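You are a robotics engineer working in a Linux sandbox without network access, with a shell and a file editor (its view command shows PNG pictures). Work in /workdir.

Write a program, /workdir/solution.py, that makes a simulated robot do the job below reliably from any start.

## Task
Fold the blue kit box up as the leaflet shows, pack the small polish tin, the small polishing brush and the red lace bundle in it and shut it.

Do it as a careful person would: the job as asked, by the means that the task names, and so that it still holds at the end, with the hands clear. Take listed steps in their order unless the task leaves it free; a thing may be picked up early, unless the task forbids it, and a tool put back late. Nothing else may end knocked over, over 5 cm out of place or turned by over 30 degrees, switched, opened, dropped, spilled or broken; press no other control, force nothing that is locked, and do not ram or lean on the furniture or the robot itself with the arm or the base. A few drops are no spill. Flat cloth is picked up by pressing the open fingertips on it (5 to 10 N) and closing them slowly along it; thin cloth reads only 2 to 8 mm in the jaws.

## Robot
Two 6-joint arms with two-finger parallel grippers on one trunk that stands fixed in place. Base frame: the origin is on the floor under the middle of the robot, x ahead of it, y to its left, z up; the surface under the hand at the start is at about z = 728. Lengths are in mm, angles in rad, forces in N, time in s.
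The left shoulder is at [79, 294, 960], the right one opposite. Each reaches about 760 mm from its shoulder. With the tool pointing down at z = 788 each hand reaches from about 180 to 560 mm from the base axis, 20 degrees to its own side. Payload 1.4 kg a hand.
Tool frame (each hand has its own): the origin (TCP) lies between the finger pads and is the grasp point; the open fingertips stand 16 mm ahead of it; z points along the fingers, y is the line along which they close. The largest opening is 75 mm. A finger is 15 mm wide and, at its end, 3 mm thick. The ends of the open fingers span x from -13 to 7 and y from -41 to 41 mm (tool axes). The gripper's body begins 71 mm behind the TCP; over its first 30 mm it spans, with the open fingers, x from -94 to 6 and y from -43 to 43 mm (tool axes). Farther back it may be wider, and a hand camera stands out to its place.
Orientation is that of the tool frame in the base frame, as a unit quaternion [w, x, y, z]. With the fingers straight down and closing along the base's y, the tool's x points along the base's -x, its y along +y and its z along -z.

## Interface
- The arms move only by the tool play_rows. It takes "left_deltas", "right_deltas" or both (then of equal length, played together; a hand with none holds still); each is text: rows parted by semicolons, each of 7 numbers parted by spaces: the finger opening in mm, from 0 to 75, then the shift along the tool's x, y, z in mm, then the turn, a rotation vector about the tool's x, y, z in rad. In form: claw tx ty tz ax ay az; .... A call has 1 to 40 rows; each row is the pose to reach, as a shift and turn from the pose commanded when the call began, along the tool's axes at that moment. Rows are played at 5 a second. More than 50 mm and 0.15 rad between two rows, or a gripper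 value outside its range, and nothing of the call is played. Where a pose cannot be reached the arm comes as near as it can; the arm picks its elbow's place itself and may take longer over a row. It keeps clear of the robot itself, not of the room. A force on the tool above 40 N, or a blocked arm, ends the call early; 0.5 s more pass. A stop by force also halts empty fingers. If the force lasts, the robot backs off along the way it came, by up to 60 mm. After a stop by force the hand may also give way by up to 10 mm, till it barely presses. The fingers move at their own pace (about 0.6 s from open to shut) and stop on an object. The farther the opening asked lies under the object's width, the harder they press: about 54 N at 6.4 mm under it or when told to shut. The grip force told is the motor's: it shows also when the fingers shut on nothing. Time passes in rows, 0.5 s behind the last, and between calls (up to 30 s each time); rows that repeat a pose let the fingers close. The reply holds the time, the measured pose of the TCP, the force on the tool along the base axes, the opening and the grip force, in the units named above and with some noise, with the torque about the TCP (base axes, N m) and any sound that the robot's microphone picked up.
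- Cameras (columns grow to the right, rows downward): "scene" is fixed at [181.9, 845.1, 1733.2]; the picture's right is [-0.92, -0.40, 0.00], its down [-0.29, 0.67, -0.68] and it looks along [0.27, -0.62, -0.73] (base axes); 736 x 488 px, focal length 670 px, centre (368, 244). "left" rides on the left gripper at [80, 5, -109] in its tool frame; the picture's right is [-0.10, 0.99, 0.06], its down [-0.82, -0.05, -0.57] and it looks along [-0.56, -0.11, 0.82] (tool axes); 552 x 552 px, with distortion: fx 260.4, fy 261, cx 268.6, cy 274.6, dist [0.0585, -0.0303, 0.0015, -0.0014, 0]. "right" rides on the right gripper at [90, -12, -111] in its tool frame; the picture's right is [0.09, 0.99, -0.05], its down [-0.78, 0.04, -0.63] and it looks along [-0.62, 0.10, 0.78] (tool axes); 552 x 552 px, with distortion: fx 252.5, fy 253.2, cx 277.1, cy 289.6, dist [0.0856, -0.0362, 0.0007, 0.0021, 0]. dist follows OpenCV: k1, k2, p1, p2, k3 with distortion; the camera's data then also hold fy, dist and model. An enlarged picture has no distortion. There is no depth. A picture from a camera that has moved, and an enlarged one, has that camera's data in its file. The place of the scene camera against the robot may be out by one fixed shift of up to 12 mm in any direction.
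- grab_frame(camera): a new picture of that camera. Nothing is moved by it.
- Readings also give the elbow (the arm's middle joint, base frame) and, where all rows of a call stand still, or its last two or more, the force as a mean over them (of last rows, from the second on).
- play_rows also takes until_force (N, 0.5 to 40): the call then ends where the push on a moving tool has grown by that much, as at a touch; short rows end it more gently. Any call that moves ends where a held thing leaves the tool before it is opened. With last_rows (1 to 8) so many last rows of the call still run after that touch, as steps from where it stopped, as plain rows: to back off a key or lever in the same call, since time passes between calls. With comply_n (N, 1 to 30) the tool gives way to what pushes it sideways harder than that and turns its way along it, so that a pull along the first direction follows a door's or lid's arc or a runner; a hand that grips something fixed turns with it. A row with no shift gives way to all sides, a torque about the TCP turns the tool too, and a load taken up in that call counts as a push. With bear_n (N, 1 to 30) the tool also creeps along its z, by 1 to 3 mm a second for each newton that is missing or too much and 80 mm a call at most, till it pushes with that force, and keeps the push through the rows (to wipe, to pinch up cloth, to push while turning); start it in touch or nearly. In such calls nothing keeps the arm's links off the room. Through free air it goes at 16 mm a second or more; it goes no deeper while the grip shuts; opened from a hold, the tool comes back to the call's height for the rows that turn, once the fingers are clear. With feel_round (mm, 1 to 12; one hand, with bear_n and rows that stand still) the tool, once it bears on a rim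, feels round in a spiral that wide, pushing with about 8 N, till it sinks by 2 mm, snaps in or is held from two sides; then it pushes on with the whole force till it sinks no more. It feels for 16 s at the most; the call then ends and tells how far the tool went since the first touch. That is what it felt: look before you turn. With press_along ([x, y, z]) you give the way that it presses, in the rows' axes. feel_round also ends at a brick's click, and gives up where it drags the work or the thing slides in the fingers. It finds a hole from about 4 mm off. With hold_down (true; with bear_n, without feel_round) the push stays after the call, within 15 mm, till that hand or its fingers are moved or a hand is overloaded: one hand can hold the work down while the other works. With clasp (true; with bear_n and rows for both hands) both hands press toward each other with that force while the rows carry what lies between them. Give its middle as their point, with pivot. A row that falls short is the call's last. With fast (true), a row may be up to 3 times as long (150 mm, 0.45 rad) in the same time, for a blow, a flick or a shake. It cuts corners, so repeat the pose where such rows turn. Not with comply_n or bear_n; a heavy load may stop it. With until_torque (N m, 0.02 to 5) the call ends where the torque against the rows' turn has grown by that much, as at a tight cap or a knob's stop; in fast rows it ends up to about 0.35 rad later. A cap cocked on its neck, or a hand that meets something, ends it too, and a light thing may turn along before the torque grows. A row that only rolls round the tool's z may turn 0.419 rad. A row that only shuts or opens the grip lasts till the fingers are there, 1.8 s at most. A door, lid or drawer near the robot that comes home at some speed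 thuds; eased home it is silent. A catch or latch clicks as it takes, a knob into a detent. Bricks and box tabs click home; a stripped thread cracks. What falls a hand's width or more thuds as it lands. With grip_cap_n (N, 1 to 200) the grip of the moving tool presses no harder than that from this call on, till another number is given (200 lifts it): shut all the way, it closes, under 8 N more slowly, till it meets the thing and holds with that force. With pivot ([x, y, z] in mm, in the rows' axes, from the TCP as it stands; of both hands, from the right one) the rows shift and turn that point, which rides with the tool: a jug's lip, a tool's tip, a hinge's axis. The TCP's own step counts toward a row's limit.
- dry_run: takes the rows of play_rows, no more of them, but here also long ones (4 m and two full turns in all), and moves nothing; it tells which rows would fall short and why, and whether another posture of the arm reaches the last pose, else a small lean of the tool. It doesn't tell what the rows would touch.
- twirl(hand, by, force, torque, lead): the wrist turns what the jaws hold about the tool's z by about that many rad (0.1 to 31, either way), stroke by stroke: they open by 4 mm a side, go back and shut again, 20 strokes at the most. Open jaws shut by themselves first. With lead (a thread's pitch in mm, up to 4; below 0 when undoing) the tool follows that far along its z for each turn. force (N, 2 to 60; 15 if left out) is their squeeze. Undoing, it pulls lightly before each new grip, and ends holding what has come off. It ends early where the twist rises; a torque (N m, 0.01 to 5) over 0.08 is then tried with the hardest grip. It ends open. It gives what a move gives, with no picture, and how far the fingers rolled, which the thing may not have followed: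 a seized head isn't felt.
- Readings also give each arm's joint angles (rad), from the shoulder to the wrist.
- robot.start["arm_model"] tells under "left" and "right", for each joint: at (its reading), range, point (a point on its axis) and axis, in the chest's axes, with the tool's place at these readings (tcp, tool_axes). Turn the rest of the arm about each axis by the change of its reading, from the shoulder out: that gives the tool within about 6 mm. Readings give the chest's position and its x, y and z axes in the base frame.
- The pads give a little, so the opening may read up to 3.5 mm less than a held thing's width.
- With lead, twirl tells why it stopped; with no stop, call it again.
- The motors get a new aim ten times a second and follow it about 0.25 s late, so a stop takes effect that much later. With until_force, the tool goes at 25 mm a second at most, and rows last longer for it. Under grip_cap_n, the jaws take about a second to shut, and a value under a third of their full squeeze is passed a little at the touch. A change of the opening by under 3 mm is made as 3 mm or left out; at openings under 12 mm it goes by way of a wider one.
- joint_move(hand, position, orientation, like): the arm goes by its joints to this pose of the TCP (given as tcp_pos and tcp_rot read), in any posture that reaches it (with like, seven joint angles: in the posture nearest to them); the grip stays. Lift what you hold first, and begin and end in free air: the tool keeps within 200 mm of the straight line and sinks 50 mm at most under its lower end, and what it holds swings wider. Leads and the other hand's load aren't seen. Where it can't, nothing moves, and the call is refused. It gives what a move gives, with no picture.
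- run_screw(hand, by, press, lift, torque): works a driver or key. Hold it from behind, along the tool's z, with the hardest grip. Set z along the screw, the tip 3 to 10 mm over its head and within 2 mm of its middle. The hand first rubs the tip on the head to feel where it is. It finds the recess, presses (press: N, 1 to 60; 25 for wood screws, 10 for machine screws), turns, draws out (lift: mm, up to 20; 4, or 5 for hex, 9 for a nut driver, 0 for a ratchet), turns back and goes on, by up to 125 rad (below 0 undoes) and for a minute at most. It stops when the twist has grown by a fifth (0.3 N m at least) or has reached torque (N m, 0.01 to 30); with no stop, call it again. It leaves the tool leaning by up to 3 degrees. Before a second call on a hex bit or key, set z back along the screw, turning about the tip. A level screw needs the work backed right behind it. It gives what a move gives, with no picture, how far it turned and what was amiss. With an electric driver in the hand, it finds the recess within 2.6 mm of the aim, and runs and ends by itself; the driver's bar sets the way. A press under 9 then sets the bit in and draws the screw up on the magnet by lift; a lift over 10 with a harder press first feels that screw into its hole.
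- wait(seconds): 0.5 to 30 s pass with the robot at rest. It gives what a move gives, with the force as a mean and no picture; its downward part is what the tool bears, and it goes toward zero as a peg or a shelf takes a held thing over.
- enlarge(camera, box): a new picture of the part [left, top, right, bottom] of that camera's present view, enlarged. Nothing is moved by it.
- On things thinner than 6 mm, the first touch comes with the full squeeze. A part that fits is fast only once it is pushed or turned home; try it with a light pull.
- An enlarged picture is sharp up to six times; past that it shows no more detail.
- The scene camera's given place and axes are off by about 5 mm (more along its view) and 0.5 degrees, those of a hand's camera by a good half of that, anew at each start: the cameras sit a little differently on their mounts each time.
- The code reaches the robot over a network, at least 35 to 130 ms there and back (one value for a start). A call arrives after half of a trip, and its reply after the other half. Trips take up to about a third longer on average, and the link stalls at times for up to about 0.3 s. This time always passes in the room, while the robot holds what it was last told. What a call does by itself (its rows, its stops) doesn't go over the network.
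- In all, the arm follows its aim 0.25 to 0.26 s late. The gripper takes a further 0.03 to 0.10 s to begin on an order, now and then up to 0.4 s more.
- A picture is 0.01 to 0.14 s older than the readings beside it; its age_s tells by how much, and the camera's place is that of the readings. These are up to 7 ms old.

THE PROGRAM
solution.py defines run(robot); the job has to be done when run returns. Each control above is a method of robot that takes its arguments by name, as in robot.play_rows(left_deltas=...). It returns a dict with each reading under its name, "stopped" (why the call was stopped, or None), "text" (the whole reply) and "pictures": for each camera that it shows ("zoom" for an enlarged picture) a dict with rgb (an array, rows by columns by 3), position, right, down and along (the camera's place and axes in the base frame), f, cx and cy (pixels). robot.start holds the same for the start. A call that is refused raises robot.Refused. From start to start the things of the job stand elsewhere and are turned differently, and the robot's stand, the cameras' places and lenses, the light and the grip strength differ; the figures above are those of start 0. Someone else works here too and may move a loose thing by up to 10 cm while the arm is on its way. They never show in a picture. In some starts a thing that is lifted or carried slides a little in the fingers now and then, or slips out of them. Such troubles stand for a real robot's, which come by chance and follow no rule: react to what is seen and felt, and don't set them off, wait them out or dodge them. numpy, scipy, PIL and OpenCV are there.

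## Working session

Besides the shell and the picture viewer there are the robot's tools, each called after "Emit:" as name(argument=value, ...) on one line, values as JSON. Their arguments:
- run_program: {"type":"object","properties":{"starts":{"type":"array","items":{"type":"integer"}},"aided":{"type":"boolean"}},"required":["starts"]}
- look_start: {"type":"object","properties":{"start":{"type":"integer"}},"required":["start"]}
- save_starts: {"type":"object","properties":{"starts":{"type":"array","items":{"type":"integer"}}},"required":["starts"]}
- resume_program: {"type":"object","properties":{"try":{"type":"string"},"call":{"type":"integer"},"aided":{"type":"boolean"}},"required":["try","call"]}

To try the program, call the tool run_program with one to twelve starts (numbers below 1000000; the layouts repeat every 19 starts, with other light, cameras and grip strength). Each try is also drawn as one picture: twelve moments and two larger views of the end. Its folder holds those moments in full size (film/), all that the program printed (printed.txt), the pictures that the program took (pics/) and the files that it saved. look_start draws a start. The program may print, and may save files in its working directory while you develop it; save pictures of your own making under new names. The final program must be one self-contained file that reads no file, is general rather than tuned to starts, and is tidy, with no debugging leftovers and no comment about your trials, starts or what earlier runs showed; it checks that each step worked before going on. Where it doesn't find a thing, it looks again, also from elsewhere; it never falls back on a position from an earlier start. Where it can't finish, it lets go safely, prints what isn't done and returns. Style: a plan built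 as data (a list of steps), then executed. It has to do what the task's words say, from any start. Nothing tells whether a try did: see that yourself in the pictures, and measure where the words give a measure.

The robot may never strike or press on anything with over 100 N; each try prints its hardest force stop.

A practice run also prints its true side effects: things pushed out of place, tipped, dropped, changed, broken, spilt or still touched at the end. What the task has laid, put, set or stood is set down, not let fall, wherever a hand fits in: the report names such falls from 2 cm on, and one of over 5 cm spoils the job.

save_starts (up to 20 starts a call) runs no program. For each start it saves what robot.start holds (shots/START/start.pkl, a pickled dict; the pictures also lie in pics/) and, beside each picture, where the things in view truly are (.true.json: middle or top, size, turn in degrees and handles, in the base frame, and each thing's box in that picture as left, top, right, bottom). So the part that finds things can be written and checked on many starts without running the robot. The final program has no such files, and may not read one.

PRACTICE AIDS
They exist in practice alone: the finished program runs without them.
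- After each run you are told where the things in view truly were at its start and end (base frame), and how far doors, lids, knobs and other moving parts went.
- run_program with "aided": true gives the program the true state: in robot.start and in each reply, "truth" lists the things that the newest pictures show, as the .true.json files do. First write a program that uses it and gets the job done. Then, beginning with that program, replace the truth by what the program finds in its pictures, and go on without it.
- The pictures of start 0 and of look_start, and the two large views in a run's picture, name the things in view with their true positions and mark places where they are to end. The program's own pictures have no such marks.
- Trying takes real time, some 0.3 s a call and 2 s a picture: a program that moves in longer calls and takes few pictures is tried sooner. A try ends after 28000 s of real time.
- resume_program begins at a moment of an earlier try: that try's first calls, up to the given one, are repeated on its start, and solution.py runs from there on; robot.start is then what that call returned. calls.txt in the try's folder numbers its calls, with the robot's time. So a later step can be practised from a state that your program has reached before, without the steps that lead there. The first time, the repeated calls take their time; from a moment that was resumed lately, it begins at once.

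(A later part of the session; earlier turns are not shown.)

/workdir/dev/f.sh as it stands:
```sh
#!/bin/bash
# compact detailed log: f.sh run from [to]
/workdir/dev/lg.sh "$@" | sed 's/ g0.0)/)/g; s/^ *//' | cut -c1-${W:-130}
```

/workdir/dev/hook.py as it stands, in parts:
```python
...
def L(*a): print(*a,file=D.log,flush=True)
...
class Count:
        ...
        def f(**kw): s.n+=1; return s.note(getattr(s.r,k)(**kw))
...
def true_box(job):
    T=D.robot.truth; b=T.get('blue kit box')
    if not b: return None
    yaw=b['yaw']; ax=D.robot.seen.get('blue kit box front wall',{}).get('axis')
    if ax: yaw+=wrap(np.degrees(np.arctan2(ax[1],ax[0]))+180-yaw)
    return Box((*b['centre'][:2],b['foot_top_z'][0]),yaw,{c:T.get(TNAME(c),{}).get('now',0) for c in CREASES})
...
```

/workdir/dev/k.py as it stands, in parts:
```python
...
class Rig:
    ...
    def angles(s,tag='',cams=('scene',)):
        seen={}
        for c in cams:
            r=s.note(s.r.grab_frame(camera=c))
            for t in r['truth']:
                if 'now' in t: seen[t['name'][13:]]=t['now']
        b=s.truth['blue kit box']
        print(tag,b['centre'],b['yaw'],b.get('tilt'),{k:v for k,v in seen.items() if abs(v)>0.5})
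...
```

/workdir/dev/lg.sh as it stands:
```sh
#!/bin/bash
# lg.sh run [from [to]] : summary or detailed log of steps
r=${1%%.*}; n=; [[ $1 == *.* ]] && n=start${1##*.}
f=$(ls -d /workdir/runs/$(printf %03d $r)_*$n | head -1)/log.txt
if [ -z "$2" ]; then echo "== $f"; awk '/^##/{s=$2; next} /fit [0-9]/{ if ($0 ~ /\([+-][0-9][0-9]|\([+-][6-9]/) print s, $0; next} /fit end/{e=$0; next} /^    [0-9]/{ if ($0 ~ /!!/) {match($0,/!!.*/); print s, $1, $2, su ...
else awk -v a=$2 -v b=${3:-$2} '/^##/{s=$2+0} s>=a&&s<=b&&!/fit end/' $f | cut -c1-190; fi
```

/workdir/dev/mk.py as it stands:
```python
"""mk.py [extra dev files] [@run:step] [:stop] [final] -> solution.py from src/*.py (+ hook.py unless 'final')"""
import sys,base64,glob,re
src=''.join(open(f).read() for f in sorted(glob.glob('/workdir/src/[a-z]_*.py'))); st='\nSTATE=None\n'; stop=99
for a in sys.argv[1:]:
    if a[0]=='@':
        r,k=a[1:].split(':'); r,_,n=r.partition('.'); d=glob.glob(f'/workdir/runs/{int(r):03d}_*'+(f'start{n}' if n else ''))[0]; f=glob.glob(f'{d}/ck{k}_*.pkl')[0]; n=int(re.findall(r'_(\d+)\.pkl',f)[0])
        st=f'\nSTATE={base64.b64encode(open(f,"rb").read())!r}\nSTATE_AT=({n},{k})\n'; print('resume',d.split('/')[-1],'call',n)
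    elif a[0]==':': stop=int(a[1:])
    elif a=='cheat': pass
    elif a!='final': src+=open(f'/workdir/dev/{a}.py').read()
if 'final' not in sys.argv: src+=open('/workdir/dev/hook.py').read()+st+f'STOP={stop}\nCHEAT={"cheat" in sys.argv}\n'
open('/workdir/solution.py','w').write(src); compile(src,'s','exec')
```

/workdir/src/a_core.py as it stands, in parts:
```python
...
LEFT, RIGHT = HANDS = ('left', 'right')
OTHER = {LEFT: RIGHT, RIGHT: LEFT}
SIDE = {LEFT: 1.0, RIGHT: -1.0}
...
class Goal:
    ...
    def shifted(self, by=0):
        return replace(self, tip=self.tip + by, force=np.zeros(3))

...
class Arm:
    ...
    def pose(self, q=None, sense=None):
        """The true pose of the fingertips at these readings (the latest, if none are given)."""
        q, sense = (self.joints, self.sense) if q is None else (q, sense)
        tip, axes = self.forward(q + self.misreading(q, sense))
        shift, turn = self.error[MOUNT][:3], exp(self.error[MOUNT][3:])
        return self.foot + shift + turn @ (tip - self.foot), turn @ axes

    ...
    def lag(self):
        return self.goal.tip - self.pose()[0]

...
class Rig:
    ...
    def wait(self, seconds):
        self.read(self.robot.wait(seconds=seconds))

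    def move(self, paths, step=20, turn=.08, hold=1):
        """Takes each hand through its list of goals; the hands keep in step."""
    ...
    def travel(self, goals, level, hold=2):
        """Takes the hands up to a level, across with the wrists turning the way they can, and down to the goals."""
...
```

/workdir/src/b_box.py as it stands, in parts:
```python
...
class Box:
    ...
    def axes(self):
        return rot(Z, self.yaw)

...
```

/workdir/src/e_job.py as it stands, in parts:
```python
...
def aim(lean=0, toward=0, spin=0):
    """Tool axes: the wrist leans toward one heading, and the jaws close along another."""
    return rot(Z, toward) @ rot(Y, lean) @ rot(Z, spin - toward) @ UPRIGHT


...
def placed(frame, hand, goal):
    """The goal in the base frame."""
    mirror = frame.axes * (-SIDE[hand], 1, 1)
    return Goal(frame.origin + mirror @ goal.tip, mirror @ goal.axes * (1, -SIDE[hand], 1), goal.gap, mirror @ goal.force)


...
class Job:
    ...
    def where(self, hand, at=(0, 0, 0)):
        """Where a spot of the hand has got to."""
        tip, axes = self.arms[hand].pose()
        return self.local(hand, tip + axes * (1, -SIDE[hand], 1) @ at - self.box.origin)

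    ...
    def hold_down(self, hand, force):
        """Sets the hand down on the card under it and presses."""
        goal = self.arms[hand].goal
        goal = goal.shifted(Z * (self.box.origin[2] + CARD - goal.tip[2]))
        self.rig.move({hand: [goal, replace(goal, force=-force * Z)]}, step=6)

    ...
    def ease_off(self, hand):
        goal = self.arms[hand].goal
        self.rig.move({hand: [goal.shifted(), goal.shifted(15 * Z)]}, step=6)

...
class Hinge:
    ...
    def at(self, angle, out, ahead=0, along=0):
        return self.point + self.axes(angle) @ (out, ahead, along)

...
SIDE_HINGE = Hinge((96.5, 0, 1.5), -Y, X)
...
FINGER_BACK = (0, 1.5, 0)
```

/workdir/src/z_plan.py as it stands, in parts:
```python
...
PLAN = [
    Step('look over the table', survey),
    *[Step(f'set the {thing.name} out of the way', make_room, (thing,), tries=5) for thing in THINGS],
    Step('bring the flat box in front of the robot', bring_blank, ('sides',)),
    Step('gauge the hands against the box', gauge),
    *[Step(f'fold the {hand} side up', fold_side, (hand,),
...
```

```bash
cd /workdir/runs; for d in 06[2389]_*; do [ -f $d/log.txt ] && echo -n "$d: " && grep "pry_side" $d/log.txt | awk '{ if ($0 ~ /F -12,0,-4\)?/ && $0 ~ /[rl]s=/) {match($0,/lag [^ ]*/); l=substr($0,RSTART+4,RLENGTH-4); match($0,/[rl]s=[0-9]*/); printf "%s[%s] ", substr($0,RSTART,RLENGTH), l} } END{print NR}'; done; grep -h -A3 ">> stopped" */log.txt | cut -c1-170 | grep -v "^--" | sed 's/ g0.0)/)/g' | tail -42
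```

```text
062_start16: 14
062_start18: 14
062_start3: 0
062_start5: 14
063_start0: 0
063_start16: 14
063_start18: 14
063_start2: 28
063_start3: 0
063_start4: 14
068_start19: rs=40[2,1,0] ls=43[3,2,-2] 8
068_start20: rs=37[0,1,0] ls=44[3,1,-2] 8
068_start22: rs=40[2,1,0] ls=38[2,1,1] 8
068_start26: rs=44[4,0,-3] ls=40[1,2,0] 8
068_start27: rs=42[3,-1,-2] ls=44[3,0,-3] 8
068_start35: rs=43[4,-1,-2] ls=40[1,2,0] 8
069_start44: rs=41[2,1,-1] ls=44[3,2,-2] 8
069_start48: rs=45[4,1,-2] ls=49[6,1,-4] 8
069_start49: rs=46[5,0,-3] ls=41[3,0,-1] 8
069_start50: 0
069_start51: rs=43[2,2,-1] ls=9[73,-16,6] ls=99[38,2,-10] ls=96[43,-1,-3] ls=130[50,-9,8] ls=96[43,-1,-2] ls=132[51,-9,8] 28
069_start52: rs=14[28,-6,4] rs=136[57,-1,3] rs=98[41,0,-1] ls=12[28,-5,5] ls=136[58,-1,1] ls=98[41,0,-1] ls=135[50,-7,8] ls=97[41,0,-1] ls=135[53,-7,6] 27
069_start53: rs=42[3,-1,-1] ls=38[1,-1,1] 8
069_start55: rs=44[3,1,-2] ls=41[2,0,0] 8
    383 lock_fron  r(27,-63,72 lag 0,0,0 g38.9) fw=47 wt=38 iw=61 bw=22 rs=88 ls=88 box428,-11,-92.5
roll the front wall over and lock it: a move was cut short (stopped in row 4 (right hand): the held thing left the tool; the commanded pose is now the measured one)
    384 let_go  l(58,-60,69 lag 1,1,0) r(27,-63,73 lag 0,0,-1 g38.9)
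  >> stopped in row 3 (right hand): the held thing left the tool; the commanded pose is now the measured one
    428 lock_fron  l(58,-45,49 lag 0,0,0) iw=5 bw=25 box445,5,-89.4
roll the front wall over and lock it: a move was cut short (stopped in row 3 (right hand): the held thing left the tool; the commanded pose is now the measured one)
  >> stopped in row 2 (right hand): the held thing left the tool; the commanded pose is now the measured one
    429 let_go  l(58,-44,49 lag 0,0,0) r(38,-52,27 lag 0,0,0 g9.4) iw=8 box442,3,-88.9
    430 let_go  l(58,-45,49 lag 1,-1,0) r(38,-56,20 lag -4,3,2 g23.4) fw=56 wt=14 iw=20 rs=70 rfe=76 box450,8,-86.0
    431 let_go  l(77,-48,88 lag 0,1,0) r(45,-54,89 lag 1,0,-1 g23.4) fw=54 wt=16 iw=24 box448,2,-83.7
  >> stopped in row 16 (right hand): the held thing left the tool; the commanded pose is now the measured one
    437 travel  l(136,-11,115 lag 0,0,0) r(136,-11,116 lag 0,0,0) fw=46 wt=18 iw=27 bw=20 rfe=78 box509,-187,-127.7
roll the front wall over and lock it: a move was cut short (stopped in row 16 (right hand): the held thing left the tool; the commanded pose is now the measured one)
    438 let_go  l(136,-12,115 lag 1,1,0) r(135,-11,116 lag 1,0,0)
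  >> stopped in row 3 (right hand): the held thing left the tool; the commanded pose is now the measured one
    509 press_lid  r(-14,-28,80 lag 0,0,0 g40.0) l(3,80,15 lag 0,0,0 g69.6) f=113
shut the lid: a move was cut short (stopped in row 3 (right hand): the held thing left the tool; the commanded pose is now the measured one)
    510 let_go  l(2,79,14 lag 1,0,0 g69.6) r(-13,-28,79 lag -1,0,1 g40.0)
  >> stopped in row 2 (left hand): the force on the tool passed its limit at 62 N (the readings are from after the stop); the commanded pose is now the measured one
    524 set_down  l(56,-6,5 lag 0,0,0 g40.5) box403,-53,-90.0
pack the polishing brush: a move was cut short (stopped in row 2 (left hand): the force on the tool passed its limit at 62 N (the readings are from after the stop); the c
    526 let_go  l(56,-7,4 lag 0,1,1 g40.5) r(339,-96,198 lag 1,1,2)
  >> stopped in row 10 (left hand): the force on the tool passed its limit at 40 N (the readings are from after the stop); the commanded pose is now the measured one
    404 take_hold  l(330,211,8 lag 0,0,0 g74.9) !!lJ3+0.06
pack the polish tin: a move was cut short (stopped in row 10 (left hand): the force on the tool passed its limit at 40 N (the readings are from after the stop); the comma
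    405 let_go  l(329,208,6 lag 1,3,1 g74.9) r(341,-95,196 lag 0,2,2) !!lJ3+0.04
  >> stopped in row 3 (right hand): the held thing left the tool; the commanded pose is now the measured one
    527 push_to  r(-6,-30,70 lag 0,0,0 g40.2) l(4,77,14 lag 0,0,0 g69.6) bw=89 l=70 f=121
    528 hold_lid_  r(-5,-40,89 lag 1,-2,2 F 0,0,-2 g39.7) l(5,76,13 lag -1,0,1 F 0,0,-8 g69.4) bw=91 l=67 f=72 box339,17,-88.9
    529 hold_lid_  r(1,-47,83 lag -3,3,4 F 0,0,-1 g39.7) l(5,77,12 lag -1,0,1 F 0,0,-8 g69.3) l=70
  >> stopped in row 3 (right hand): the held thing left the tool; the commanded pose is now the measured one
    544 push_to  r(-7,-20,94 lag 0,0,0 g40.2) l(4,77,14 lag 0,0,0 g69.6) l=63
    545 hold_lid_  r(-9,-31,96 lag 5,-11,-4 F 0,0,-2 g40.6) l(5,76,12 lag -1,0,2 F 0,0,-8 g69.3) bw=87 l=60 f=117 box331,15,-88.3
    546 hold_lid_  r(-1,-50,85 lag -1,6,2 F 0,-1,-2 g40.2) l(5,77,12 lag -1,0,2 F 0,1,-8 g69.3) bw=90 l=65 f=111 box324,8,-84.3
  >> stopped in row 7 (right hand): the held thing left the tool; the commanded pose is now the measured one
    537 press_lid  r(-10,-31,72 lag 0,0,0 g43.9) l(4,80,13 lag 0,0,0 g69.5) l=76 f=97
    538 hold_lid_  r(-2,-41,87 lag -2,0,4 F 0,0,-2 g40.0) l(5,81,12 lag -1,-1,1 F 0,0,-8 g69.1) bw=88 l=73 f=68 box349,22,-88.9
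    539 hold_lid_  r(3,-45,82 lag -5,3,4 F 0,0,-1 g40.0) l(6,81,11 lag -2,0,2 F 0,0,-8 g69.1) bw=90 l=72
  >> stopped in row 6 (left hand): the force on the tool passed its limit at 40 N (the readings are from after the stop); the commanded pose is now the measured one
    104 pry_side  r(103,1,9 lag 0,0,0) rs=100
fold the right side up: a move was cut short (stopped in row 6 (left hand): the force on the tool passed its limit at 40 N (the readings are from after the stop); the com
    105 let_go  l(13,55,118 lag 35,-55,-112 g20.0) r(99,4,8 lag 4,-2,1) rs=77 box436,26,-92.9
```

```bash
cd /workdir/runs; for d in 068_start19 068_start20 069_start44 069_start48 069_start51 069_start52 069_start53; do echo "$d $(grep -m1 -A30 '## 5' $d/log.txt | grep 'fit end' | cut -c1-70)"; for k in 6 7; do grep -m1 -A5 "## $k " $d/log.txt | tail -4 | sed 's/ g0.0)/)/g; s/ g20.0)/)/g; s/ F [^)]*//; s/^ *[0-9]* [a-z_]* *//' | tr '\n' ' '; echo; done; done
```

```text
068_start19   fit end [401.   1. 728.] -87.1 err [-2.5  7.9  5.5] 1.1 
l(53,-11,-6 lag -7,11,9) r(150,0,0 lag -2,0,0) r(138,0,0 lag 1,0,0) r(127,-1,29 lag 2,1,0) rs=40 
r(54,-8,-2 lag -8,8,5) l(150,-2,0 lag -2,2,0) l(139,-2,0 lag 0,2,0) l(126,-2,30 lag 3,2,-2) ls=43 
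068_start20   fit end [358.  13. 723.] -92.3 err [-2.9 -3.6  5.6] -0.8 
l(55,-10,-3 lag -9,10,6) r(152,-2,0 lag -4,2,0) r(139,-1,0 lag 0,1,0) r(129,-1,28 lag 0,1,0) rs=37 
r(56,-12,-4 lag -10,12,7) l(150,-1,-1 lag -2,1,1) l(140,0,0 lag -1,0,0) l(126,-1,31 lag 3,1,-2) ls=44 
069_start44   fit end [381.  12. 739.] -91.1 err [ 4.8 -0.5 -0.9] 0.1 
l(53,-7,-4 lag -7,7,7) r(151,-1,0 lag -3,1,0) r(140,-1,1 lag -1,1,-1) r(128,-1,29 lag 2,1,-1) rs=41 
r(55,-9,-4 lag -9,9,7) l(150,0,0 lag -2,0,0) l(140,-1,0 lag -1,1,0) l(126,-2,31 lag 3,2,-2) ls=44 
069_start48   fit end [394.   2. 723.] -86.6 err [ 2.2 -2.6  6.9] -0.4 
l(55,-6,-4 lag -9,6,7) r(149,-1,-1 lag -1,1,1) r(138,-1,0 lag 1,1,0) r(125,-1,30 lag 4,1,-2) rs=45 
r(54,-10,-4 lag -8,10,7) l(150,0,-1 lag -2,0,1) l(140,-1,0 lag -1,1,0) l(124,-1,33 lag 6,1,-4) ls=49 
069_start51   fit end [384.  18. 726.] -90.6 err [-9.6 -6.   4.1] -1.2 
l(54,-13,-4 lag -8,13,7) r(151,-4,0 lag -3,4,0) r(139,-2,1 lag 0,2,-1) r(45,16,18 lag 84,-16,10) 
r(53,-10,-5 lag -7,10,8) l(150,-2,0 lag -2,2,0) l(138,-1,0 lag 1,1,0) l(56,16,22 lag 73,-16,6) ls=9 
069_start52   fit end [433.   5. 738.] -92.3 err [-4.4  0.3 -3.9] -0.1 
l(52,-8,-5 lag -6,8,8) r(151,-1,-1 lag -3,1,1) r(139,0,0 lag 0,0,0) r(101,6,24 lag 28,-6,4) rs=14 
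r(54,-8,-5 lag -8,8,8) l(150,0,0 lag -2,0,0) l(139,1,1 lag 0,-1,-1) l(102,5,24 lag 28,-5,5) ls=12 
069_start53   fit end [418.  13. 738.] -90.0 err [-14.6  -4.5  -3.7] -0.9 
l(51,-12,-5 lag -5,12,8) r(150,-1,0 lag -2,1,0) r(138,1,0 lag 1,-1,0) r(126,1,30 lag 3,-1,-1) rs=42 
r(51,-13,-6 lag -5,13,9) l(152,-1,0 lag -4,1,0) l(139,0,0 lag 0,0,0) l(128,1,28 lag 1,-1,1) ls=38 
```

```bash
cd /workdir/dev; W=120 ./f.sh 69.51 6 | sed -n '3,42p'; for r in 69.44 69.48 69.52 69.53 68.19; do echo $r; ./f.sh $r 6 | grep fold_side | sed -n '3,7p' | sed 's/^[0-9]* fold_side *//' | tr '\n' ' '; echo; done
```

```text
130 hold_down  l(54,-13,-4 lag -8,13,7 F 0,0,-30 g20.0)
131 pry_side  r(151,-4,0 lag -3,4,0 F 0,0,-3)
132 pry_side  r(139,-2,1 lag 0,2,-1 F -12,0,-4)
133 pry_side  r(45,16,18 lag 84,-16,10 F -12,0,-4)
134 pry_side  r(153,0,50 lag 2,0,1)
135 pry_side  r(150,-1,0 lag -2,1,0 F 0,0,-3)
136 pry_side  r(139,-1,0 lag 0,1,0 F -12,0,-4)
137 pry_side  r(43,18,19 lag 86,-18,9 F -12,0,-4)
138 pry_side  r(154,1,50 lag 1,-1,1)
139 pry_side  r(151,-1,0 lag -3,1,0 F 0,0,-3)
140 pry_side  r(139,-1,0 lag 0,1,0 F -12,0,-4)
141 pry_side  r(127,-2,29 lag 2,2,-1 F -12,0,-4) rs=43
143 pry_side  r(149,0,16 lag 2,0,1) rs=18
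144 fold_side  r(142,-1,17 lag -2,1,2 g30.0)
145 fold_side  r(123,2,14 lag -4,-2,-1 F -1,0,0 g30.0)
146 fold_side  r(114,-2,24 lag 5,2,-7 F -1,0,5 g30.0) rs=29
147 fold_side  r(110,-1,32 lag 5,1,-4 F -2,0,3 g30.3) rs=39
148 fold_side  r(107,-1,35 lag 1,1,1 F -2,0,3 g30.3) rs=44
149 fold_side  r(104,-2,38 lag -5,2,5 F -2,0,3 g30.3) rs=52
150 fold_side  r(89,-2,44 lag -2,2,1 F -4,0,2 g30.3) rs=81
151 fold_side  r(131,-1,19 lag -1,1,-1) rs=39
152 fold_side  r(124,-3,24 lag 0,3,0 F -1,0,1) rs=45
153 fold_side  r(114,-4,31 lag -3,4,3 F -2,0,1) rs=61
154 fold_side  r(102,-3,34 lag -3,3,2 F -3,1,0) rs=82
155 fold_side  r(90,5,32 lag -3,-5,3 F -4,1,-2) rs=104
156 fold_side  r(77,5,27 lag -1,-5,3 F -4,0,-3) rs=128
157 fold_side  r(73,5,24 lag -1,-5,2 F -7,0,-7) rs=137 rfe=-5 rbe=-5
158 fold_side  r(72,4,21 lag -4,-4,-1 F -6,-1,-7) rs=141 rfe=-13 rbe=-13
159 fold_side  r(71,4,21 lag -3,-4,-1 F -6,-1,-8) rfe=-16 rbe=-16
160 fold_side  r(70,3,21 lag -2,-3,0 F -7,-1,-9) rs=143 rfe=-18 rbe=-18
161 fold_side  r(70,4,21 lag -2,-4,0 F -7,-1,-9) rfe=-20 rbe=-20
162 fold_side  r(70,3,20 lag -2,-3,1 F -8,-1,-9)
164 fold_side  r(115,-4,32 lag -1,4,2) rs=86 rfe=-10 rbe=-10
165 ease_off  l(43,1,20 lag 3,-1,-2 g20.0)
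166 travel  l(140,100,151 lag 0,0,-1) r(141,101,149 lag -1,-1,1)
169 travel  l(135,-15,114 lag 0,0,1) r(135,-14,115 lag 0,-1,0)
fit 171 [384.  18. 726.] -90.6 err [-8.8 -6.2  4. ] -1.1 rs=86 rfe=-10 rbe=-10
69.44
r(113,-2,23 lag 5,2,-6 F -1,0,5 g30.1) rs=31 r(111,-3,30 lag 5,3,-3 F -2,0,4 g30.3) rs=40 r(107,-2,34 lag 1,2,3 F -2,0,4 g30.4) rs=46 r(100,-3,39 lag -1,3,3 F -3,1,3 g30.4) rs=63 r(84,3,47 lag 3,-3,-2 F -4,1,2 g30.3) rs=94 
69.48
r(113,0,25 lag 6,0,-8 F -1,0,5 g30.1) rs=33 r(110,1,31 lag 5,-1,-4 F -2,0,4 g30.1) rs=41 r(107,0,33 lag 1,0,3 F -2,0,3 g30.4) rs=45 r(102,0,38 lag -3,0,4 F -2,0,3 g30.6) rs=56 r(90,0,43 lag -2,0,2 F -4,0,2 g30.4) rs=82 
69.52
r(113,0,28 lag 5,0,-10 F -1,0,5 g29.8) rs=84 r(110,-3,33 lag 6,3,-5 F -2,0,3 g30.0) rs=88 r(100,0,45 lag 8,0,-8 F -2,1,2 g30.0) rs=70 r(94,3,46 lag 5,-3,-4 F -1,1,1 g30.0) rs=76 r(87,3,47 lag 0,-3,-2 F 0,0,1 g30.0) rs=87 
69.53
r(115,1,23 lag 4,-1,-6 F -1,0,5 g30.1) rs=27 r(111,0,30 lag 4,0,-3 F -2,0,4 g30.2) rs=36 r(107,0,35 lag 1,0,1 F -2,0,3 g30.2) rs=44 r(103,0,38 lag -4,0,5 F -3,0,3 g30.5) rs=52 r(88,0,44 lag -1,0,1 F -4,0,2 g30.4) rs=84 
68.19
r(115,-2,24 lag 4,2,-7 F -1,0,5 g30.2) rs=29 r(112,-2,30 lag 3,2,-2 F -2,0,3 g30.2) rs=36 r(107,-2,34 lag 1,2,2 F -3,0,2 g30.4) rs=45 r(102,-2,38 lag -4,2,4 F -3,1,2 g30.4) rs=56 r(89,-2,44 lag -1,2,1 F -4,1,1 g30.2) rs=82 
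```

```bash
cd /workdir; cat > dev/e2.py <<'EOF'

def fold_side(job, hand):
    helper = OTHER[hand]
    job.travel({helper: pose((46, 0, 20), aim(33, 0, 90), 20), hand: pose((150, 0, 25), aim())})
    job.hold_down(helper, 28)
    held=job.arms[helper].goal
    for lean,N in ((0,11.5),(7,11.5),(-7,11.5),(14,11.5),(0,15),(7,15),(0,11.5),(-14,11.5),(-7,15)):
        def on_edge(angle, inward, upward, out=45):
            return pose(SIDE_HINGE.at(angle, out - .35 * inward, -1.5), aim(lean-angle / 2), 0, SIDE_HINGE.axes(angle) @ (-inward, upward, 0), FINGER_BACK)
        job.move({hand: [on_edge(0, 0, 0, 53).shifted(12 * Z), on_edge(0, 0, 0, 52), on_edge(0, 0, -3, 50)]}, step=5)
        job.rig.move({hand: [placed(job.box,hand,g) for g in (on_edge(0, 4, -3), on_edge(0, N, -4))],helper:[held,replace(held,force=held.force+(N-9)*SIDE[hand]*Y)]}, step=4, hold=2)
        job.move({hand: [on_edge(angle, N, min(.26 * angle, 5.5)) for angle in (0, 14)]}, step=30, turn=.14, hold=0)
        A=[true_box(job).angles[hand+' side']]; H=[job.where(hand)[2]]
        for k in range(6):
            if np.linalg.norm(job.arms[hand].lag())>15: break
            job.rig.wait(.5); A.append(true_box(job).angles[hand+' side']); H.append(job.where(hand)[2])
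        L('EXP',lean,N,np.array(A),np.array(H),true_box(job).origin)
        if np.linalg.norm(job.arms[hand].lag())>15: job.rig.move({hand:[placed(job.box,hand,g) for g in (on_edge(30, 0, 0), on_edge(30, 0, 0, 70))],helper:[held]})
        else: job.rig.move({hand:[placed(job.box,hand,g) for g in (on_edge(4, 4, 0), on_edge(4, 0, 0, 55))],helper:[held]},step=5)
    job.ease_off(helper)
    raise StopIteration
PLAN[6].action=fold_side
EOF
python3 dev/mk.py e2 @69.51:6
```

```text
resume 069_start51 call 128
```

Emit:
resume_program(try="069_start51", call=128, aided=true)

```text
start 51: the program ran to its end; ended at 406 s after 87 calls; force stops 0; side effects: none; picture: runs/070_start51/film.png
truly, at the start (base frame, mm): blue kit box middle [421.0, 99.0, 728.0], turned -144.0 degrees; small polish tin middle [624.0, 235.0, 736.0], turned -142.0 degrees; blue kit box inside top [422.0, 98.0, 729.0], turned -144.0 degrees; small polishing brush middle [331.0, -139.0, 737.0], turned -26.0 degrees; red lace bundle middle [494.0, 296.0, 735.0], turned 109.0 degrees; blue kit box inner wall middle [337.0, 213.0, 728.0], turned to 0.0 degrees (shut 90.0, open 0.0); blue kit box wall top middle [352.0, 192.0, 728.0], turned to -0.0 degrees (shut 90.0, open 0.0); blue kit box front wall middle [368.0, 171.0, 728.0], turned to -0.0 degrees (shut 90.0, open 0.0); blue kit box left front ear middle [462.0, 244.0, 728.0], turned to -0.0 degrees (shut 90.0, open 0.0); blue kit box right side middle [324.0, 29.0, 728.0], turned to 0.0 degrees (shut 90.0, open 0.0); blue kit box right back ear middle [377.0, -43.0, 728.0], turned to 0.0 degrees (shut 90.0, open 0.0); blue kit box right front ear middle [270.0, 103.0, 728.0], turned to -0.0 degrees (shut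 90.0, open 0.0); blue kit box left side middle [517.0, 170.0, 728.0], turned to 0.0 degrees (shut 90.0, open 0.0); blue kit box right lid wing middle [437.0, -107.0, 728.0], turned to 0.0 degrees (shut 90.0, open 0.0); blue kit box back wall middle [473.0, 27.0, 728.0], turned to -0.0 degrees (shut 90.0, open 0.0); blue kit box left back ear middle [569.0, 98.0, 728.0], turned to 0.0 degrees (shut 90.0, open 0.0)
truly, at the end (base frame, mm): blue kit box middle [385.0, 20.0, 728.0], turned -90.0 degrees; small polish tin middle [563.0, 296.0, 736.0], turned -143.0 degrees; blue kit box inside top [387.0, 20.0, 729.0], turned -90.0 degrees; small polishing brush middle [336.0, -237.0, 737.0], turned 2.0 degrees; red lace bundle middle [494.0, 296.0, 735.0], turned 109.0 degrees; blue kit box right side middle [385.0, -95.0, 741.0], turned to 35.6 degrees (shut 90.0, open 0.0); blue kit box left side middle [386.0, 139.0, 728.0], turned to 0.0 degrees (shut 90.0, open 0.0); blue kit box right back ear middle [473.0, -95.0, 741.0], turned to 0.2 degrees (shut 90.0, open 0.0); blue kit box right front ear middle [293.0, -94.0, 741.0], turned to 0.0 degrees (shut 90.0, open 0.0); blue kit box front wall middle [296.0, 21.0, 728.0], turned to 0.0 degrees (shut 90.0, open 0.0); blue kit box back wall middle [475.0, 20.0, 728.0], turned to -0.0 degrees (shut 90.0, open 0.0); blue kit box left front ear middle [294.0, 140.0, 728.0], turned to 0.1 degrees (shut 90.0, open 0.0); blue kit box left back ear middle [475.0, 138.0, 728.0], turned to 0.1 degrees (shut 90.0, open 0.0); blue kit box wall top middle [270.0, 21.0, 728.0], turned to -0.0 degrees (shut 90.0, open 0.0); blue kit box inner wall middle [245.0, 21.0, 728.0], turned to -0.0 degrees (shut 90.0, open 0.0); blue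 kit box lid middle [559.0, 19.0, 728.0], turned to 0.0 degrees (shut 90.0, open 0.0)
truly, parts that move: blue kit box inner wall turns from 90 (shut) to 0 (open) degrees: 0 at the start, 0 to 0 on the way, -0 at the end; blue kit box wall top turns from 90 (shut) to 0 (open) degrees: -0 at the start, -0 to -0 on the way, -0 at the end; blue kit box front wall turns from 90 (shut) to 0 (open) degrees: -0 at the start, -0 to -0 on the way, 0 at the end; blue kit box left front ear turns from 90 (shut) to 0 (open) degrees: -0 at the start, -0 to 0.3 on the way, 0.1 at the end; blue kit box right side turns from 90 (shut) to 0 (open) degrees: 0 at the start, 0 to 51.5 on the way, 35.6 at the end; blue kit box right back ear turns from 90 (shut) to 0 (open) degrees: 0 at the start, 0 to 0.2 on the way, 0.2 at the end; blue kit box right front ear turns from 90 (shut) to 0 (open) degrees: -0 at the start, -0 to -0 on the way, 0 at the end; blue kit box left side turns from 90 (shut) to 0 (open) degrees: 0 at the start, 0 to 0.7 on the way, 0 at the end
```

```bash
cd /workdir; grep EXP runs/070*/log.txt
```

```text
EXP 0 11.5 [11.2 11.2 11.2 11.2 11.2 11.2 11.2] [9.6 9.6 9.8 9.8 9.8 9.8 9.8] [384.  18. 726.]
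EXP 7 11.5 [12.2 12.7 12.7 12.7 12.7 12.7 12.7] [ 9.8 10.8 10.5 10.5 10.5 10.5 10.5] [384.  19. 726.]
EXP -7 11.5 [13.8 15.6 15.7 15.8 15.9 16.  16. ] [10.  11.6 11.6 12.  12.  12.  12. ] [384.  19. 726.]
EXP 14 11.5 [11.8 11.8 11.9 11.9 12.  12.  12. ] [9.9 9.8 9.8 9.8 9.8 9.8 9.8] [385.  19. 726.]
EXP 0 15 [17.5 17.7 17.7 17.8 17.8 17.8 17.8] [11.3 11.  11.3 11.3 11.3 11.3 11.3] [385.  19. 726.]
EXP 7 15 [19.5 20.7 20.8 20.8 20.9 20.9 20.9] [11.2 12.  12.  12.  12.1 12.1 12.1] [385.  20. 726.]
EXP 0 11.5 [23.7 24.4 24.4 24.5 24.5 24.5 24.6] [11.9 12.6 12.6 12.6 12.6 12.6 12.6] [385.  20. 726.]
EXP -14 11.5 [33.6 37.7 37.9 38.  38.  38.  38.1] [16.6 19.4 19.4 19.6 19.6 19.6 19.6] [385.  20. 726.]
EXP -7 15 [51.5] [24.] [385.  20. 726.]
```

```bash
cd /workdir; cat > dev/e2.py <<'EOF'

def fold_side(job, hand):
  for hand,lean,N in VARIANTS:
    helper = OTHER[hand]
    job.travel({helper: pose((46, 0, 20), aim(33, 0, 90), 20), hand: pose((150, 0, 25), aim())})
    job.hold_down(helper, 28)
    held=job.arms[helper].goal
    def on_edge(angle, inward, upward, out=45):
        return pose(SIDE_HINGE.at(angle, out - .35 * inward, -1.5), aim(lean-angle / 2), 0, SIDE_HINGE.axes(angle) @ (-inward, upward, 0), FINGER_BACK)
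    job.move({hand: [on_edge(0, 0, 0, 53).shifted(12 * Z), on_edge(0, 0, 0, 52), on_edge(0, 0, -3, 50)]}, step=5)
    job.rig.move({hand: [placed(job.box,hand,g) for g in (on_edge(0, 4, -3), on_edge(0, N, -4))],helper:[held,replace(held,force=held.force+(N-9)*SIDE[hand]*Y)]}, step=4, hold=2)
    s=''
    for angles in (0,7),(14,),(21,),(28,),(35,),(42,),(42,),(42,):
        job.move({hand: [on_edge(angle, N, min(.26 * angle, 5.5)) for angle in angles]}, step=30, turn=.14, hold=0)
        a=true_box(job).angles[hand+' side']; o,h,_=(job.where(hand)-SIDE_HINGE.point)@SIDE_HINGE.axes(a); s+=' %.0f(%.1f,%.1f)'%(a,o,h)
        if np.linalg.norm(job.arms[hand].lag())>15: break
    L('EXP',hand,lean,N,s,true_box(job).origin)
    job.rig.move({hand:[placed(job.box,hand,g) for g in (on_edge(42, 0, 0), on_edge(42, 0, 0, 70))],helper:[held]})
    job.ease_off(helper); L('EXP rest',true_box(job).angles[hand+' side'])
  raise StopIteration
PLAN[6].action=fold_side
VARIANTS=(RIGHT,0,11.5),(LEFT,0,15)
EOF
python3 dev/mk.py e2 @69.51:6
```

```text
resume 069_start51 call 128
```

Emit:
resume_program(try="069_start51", call=128, aided=true)

```text
start 51: the program ran to its end; ended at 317 s after 23 calls; force stops 0; side effects: none; picture: runs/071_start51/film.png
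truly, at the start (base frame, mm): blue kit box middle [421.0, 99.0, 728.0], turned -144.0 degrees; small polish tin middle [624.0, 235.0, 736.0], turned -142.0 degrees; blue kit box inside top [422.0, 98.0, 729.0], turned -144.0 degrees; small polishing brush middle [331.0, -139.0, 737.0], turned -26.0 degrees; red lace bundle middle [494.0, 296.0, 735.0], turned 109.0 degrees; blue kit box inner wall middle [337.0, 213.0, 728.0], turned to 0.0 degrees (shut 90.0, open 0.0); blue kit box wall top middle [352.0, 192.0, 728.0], turned to -0.0 degrees (shut 90.0, open 0.0); blue kit box front wall middle [368.0, 171.0, 728.0], turned to -0.0 degrees (shut 90.0, open 0.0); blue kit box left front ear middle [462.0, 244.0, 728.0], turned to -0.0 degrees (shut 90.0, open 0.0); blue kit box right side middle [324.0, 29.0, 728.0], turned to 0.0 degrees (shut 90.0, open 0.0); blue kit box right back ear middle [377.0, -43.0, 728.0], turned to 0.0 degrees (shut 90.0, open 0.0); blue kit box right front ear middle [270.0, 103.0, 728.0], turned to -0.0 degrees (shut 90.0, open 0.0); blue kit box left side middle [517.0, 170.0, 728.0], turned to 0.0 degrees (shut 90.0, open 0.0); blue kit box right lid wing middle [437.0, -107.0, 728.0], turned to 0.0 degrees (shut 90.0, open 0.0); blue kit box back wall middle [473.0, 27.0, 728.0], turned to -0.0 degrees (shut 90.0, open 0.0); blue kit box left back ear middle [569.0, 98.0, 728.0], turned to 0.0 degrees (shut 90.0, open 0.0)
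truly, at the end (base frame, mm): blue kit box middle [384.0, 18.0, 728.0], turned -91.0 degrees; small polish tin middle [563.0, 296.0, 736.0], turned -143.0 degrees; blue kit box inside top [386.0, 17.0, 729.0], turned -91.0 degrees; small polishing brush middle [336.0, -237.0, 737.0], turned 2.0 degrees; red lace bundle middle [494.0, 296.0, 735.0], turned 109.0 degrees; blue kit box left side middle [386.0, 136.0, 735.0], turned to 17.5 degrees (shut 90.0, open 0.0); blue kit box right side middle [382.0, -102.0, 728.0], turned to 0.0 degrees (shut 90.0, open 0.0); blue kit box left front ear middle [294.0, 137.0, 735.0], turned to 0.1 degrees (shut 90.0, open 0.0); blue kit box front wall middle [295.0, 19.0, 728.0], turned to -0.0 degrees (shut 90.0, open 0.0); blue kit box back wall middle [473.0, 16.0, 728.0], turned to 0.0 degrees (shut 90.0, open 0.0); blue kit box left back ear middle [475.0, 134.0, 735.0], turned to 0.1 degrees (shut 90.0, open 0.0); blue kit box right back ear middle [471.0, -103.0, 728.0], turned to 0.2 degrees (shut 90.0, open 0.0); blue kit box right front ear middle [291.0, -100.0, 728.0], turned to 0.0 degrees (shut 90.0, open 0.0); blue kit box wall top middle [269.0, 19.0, 728.0], turned to 0.0 degrees (shut 90.0, open 0.0); blue kit box inner wall middle [244.0, 20.0, 728.0], turned to -0.0 degrees (shut 90.0, open 0.0); blue kit box lid middle [557.0, 15.0, 728.0], turned to -0.0 degrees (shut 90.0, open 0.0)
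truly, parts that move: blue kit box inner wall turns from 90 (shut) to 0 (open) degrees: 0 at the start, 0 to 0 on the way, -0 at the end; blue kit box wall top turns from 90 (shut) to 0 (open) degrees: -0 at the start, -0 to -0 on the way, 0 at the end; blue kit box front wall turns from 90 (shut) to 0 (open) degrees: -0 at the start, -0 to -0 on the way, -0 at the end; blue kit box left front ear turns from 90 (shut) to 0 (open) degrees: -0 at the start, -0 to 0.1 on the way, 0.1 at the end; blue kit box right side turns from 90 (shut) to 0 (open) degrees: 0 at the start, 0 to 12.2 on the way, 0 at the end; blue kit box right back ear turns from 90 (shut) to 0 (open) degrees: 0 at the start, 0 to 0.2 on the way, 0.2 at the end; blue kit box right front ear turns from 90 (shut) to 0 (open) degrees: -0 at the start, -0 to -0 on the way, 0 at the end; blue kit box left side turns from 90 (shut) to 0 (open) degrees: 0 at the start, 0 to 40.4 on the way, 17.5 at the end
```

```bash
cd /workdir; grep EXP runs/071*/log.txt
```

```text
EXP right 0 11.5  5(41.8,-0.5) 12(41.4,0.3) 0(8.4,15.0) [384.  18. 726.]
EXP rest 0.0
EXP left 0 15  7(39.3,-0.5) 13(38.9,-0.0) 20(38.6,0.7) 30(38.9,1.3) 36(38.8,2.0) 39(39.1,2.2) 40(38.8,2.5) 40(39.0,2.3) [384.  17. 726.]
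EXP rest 17.5
```

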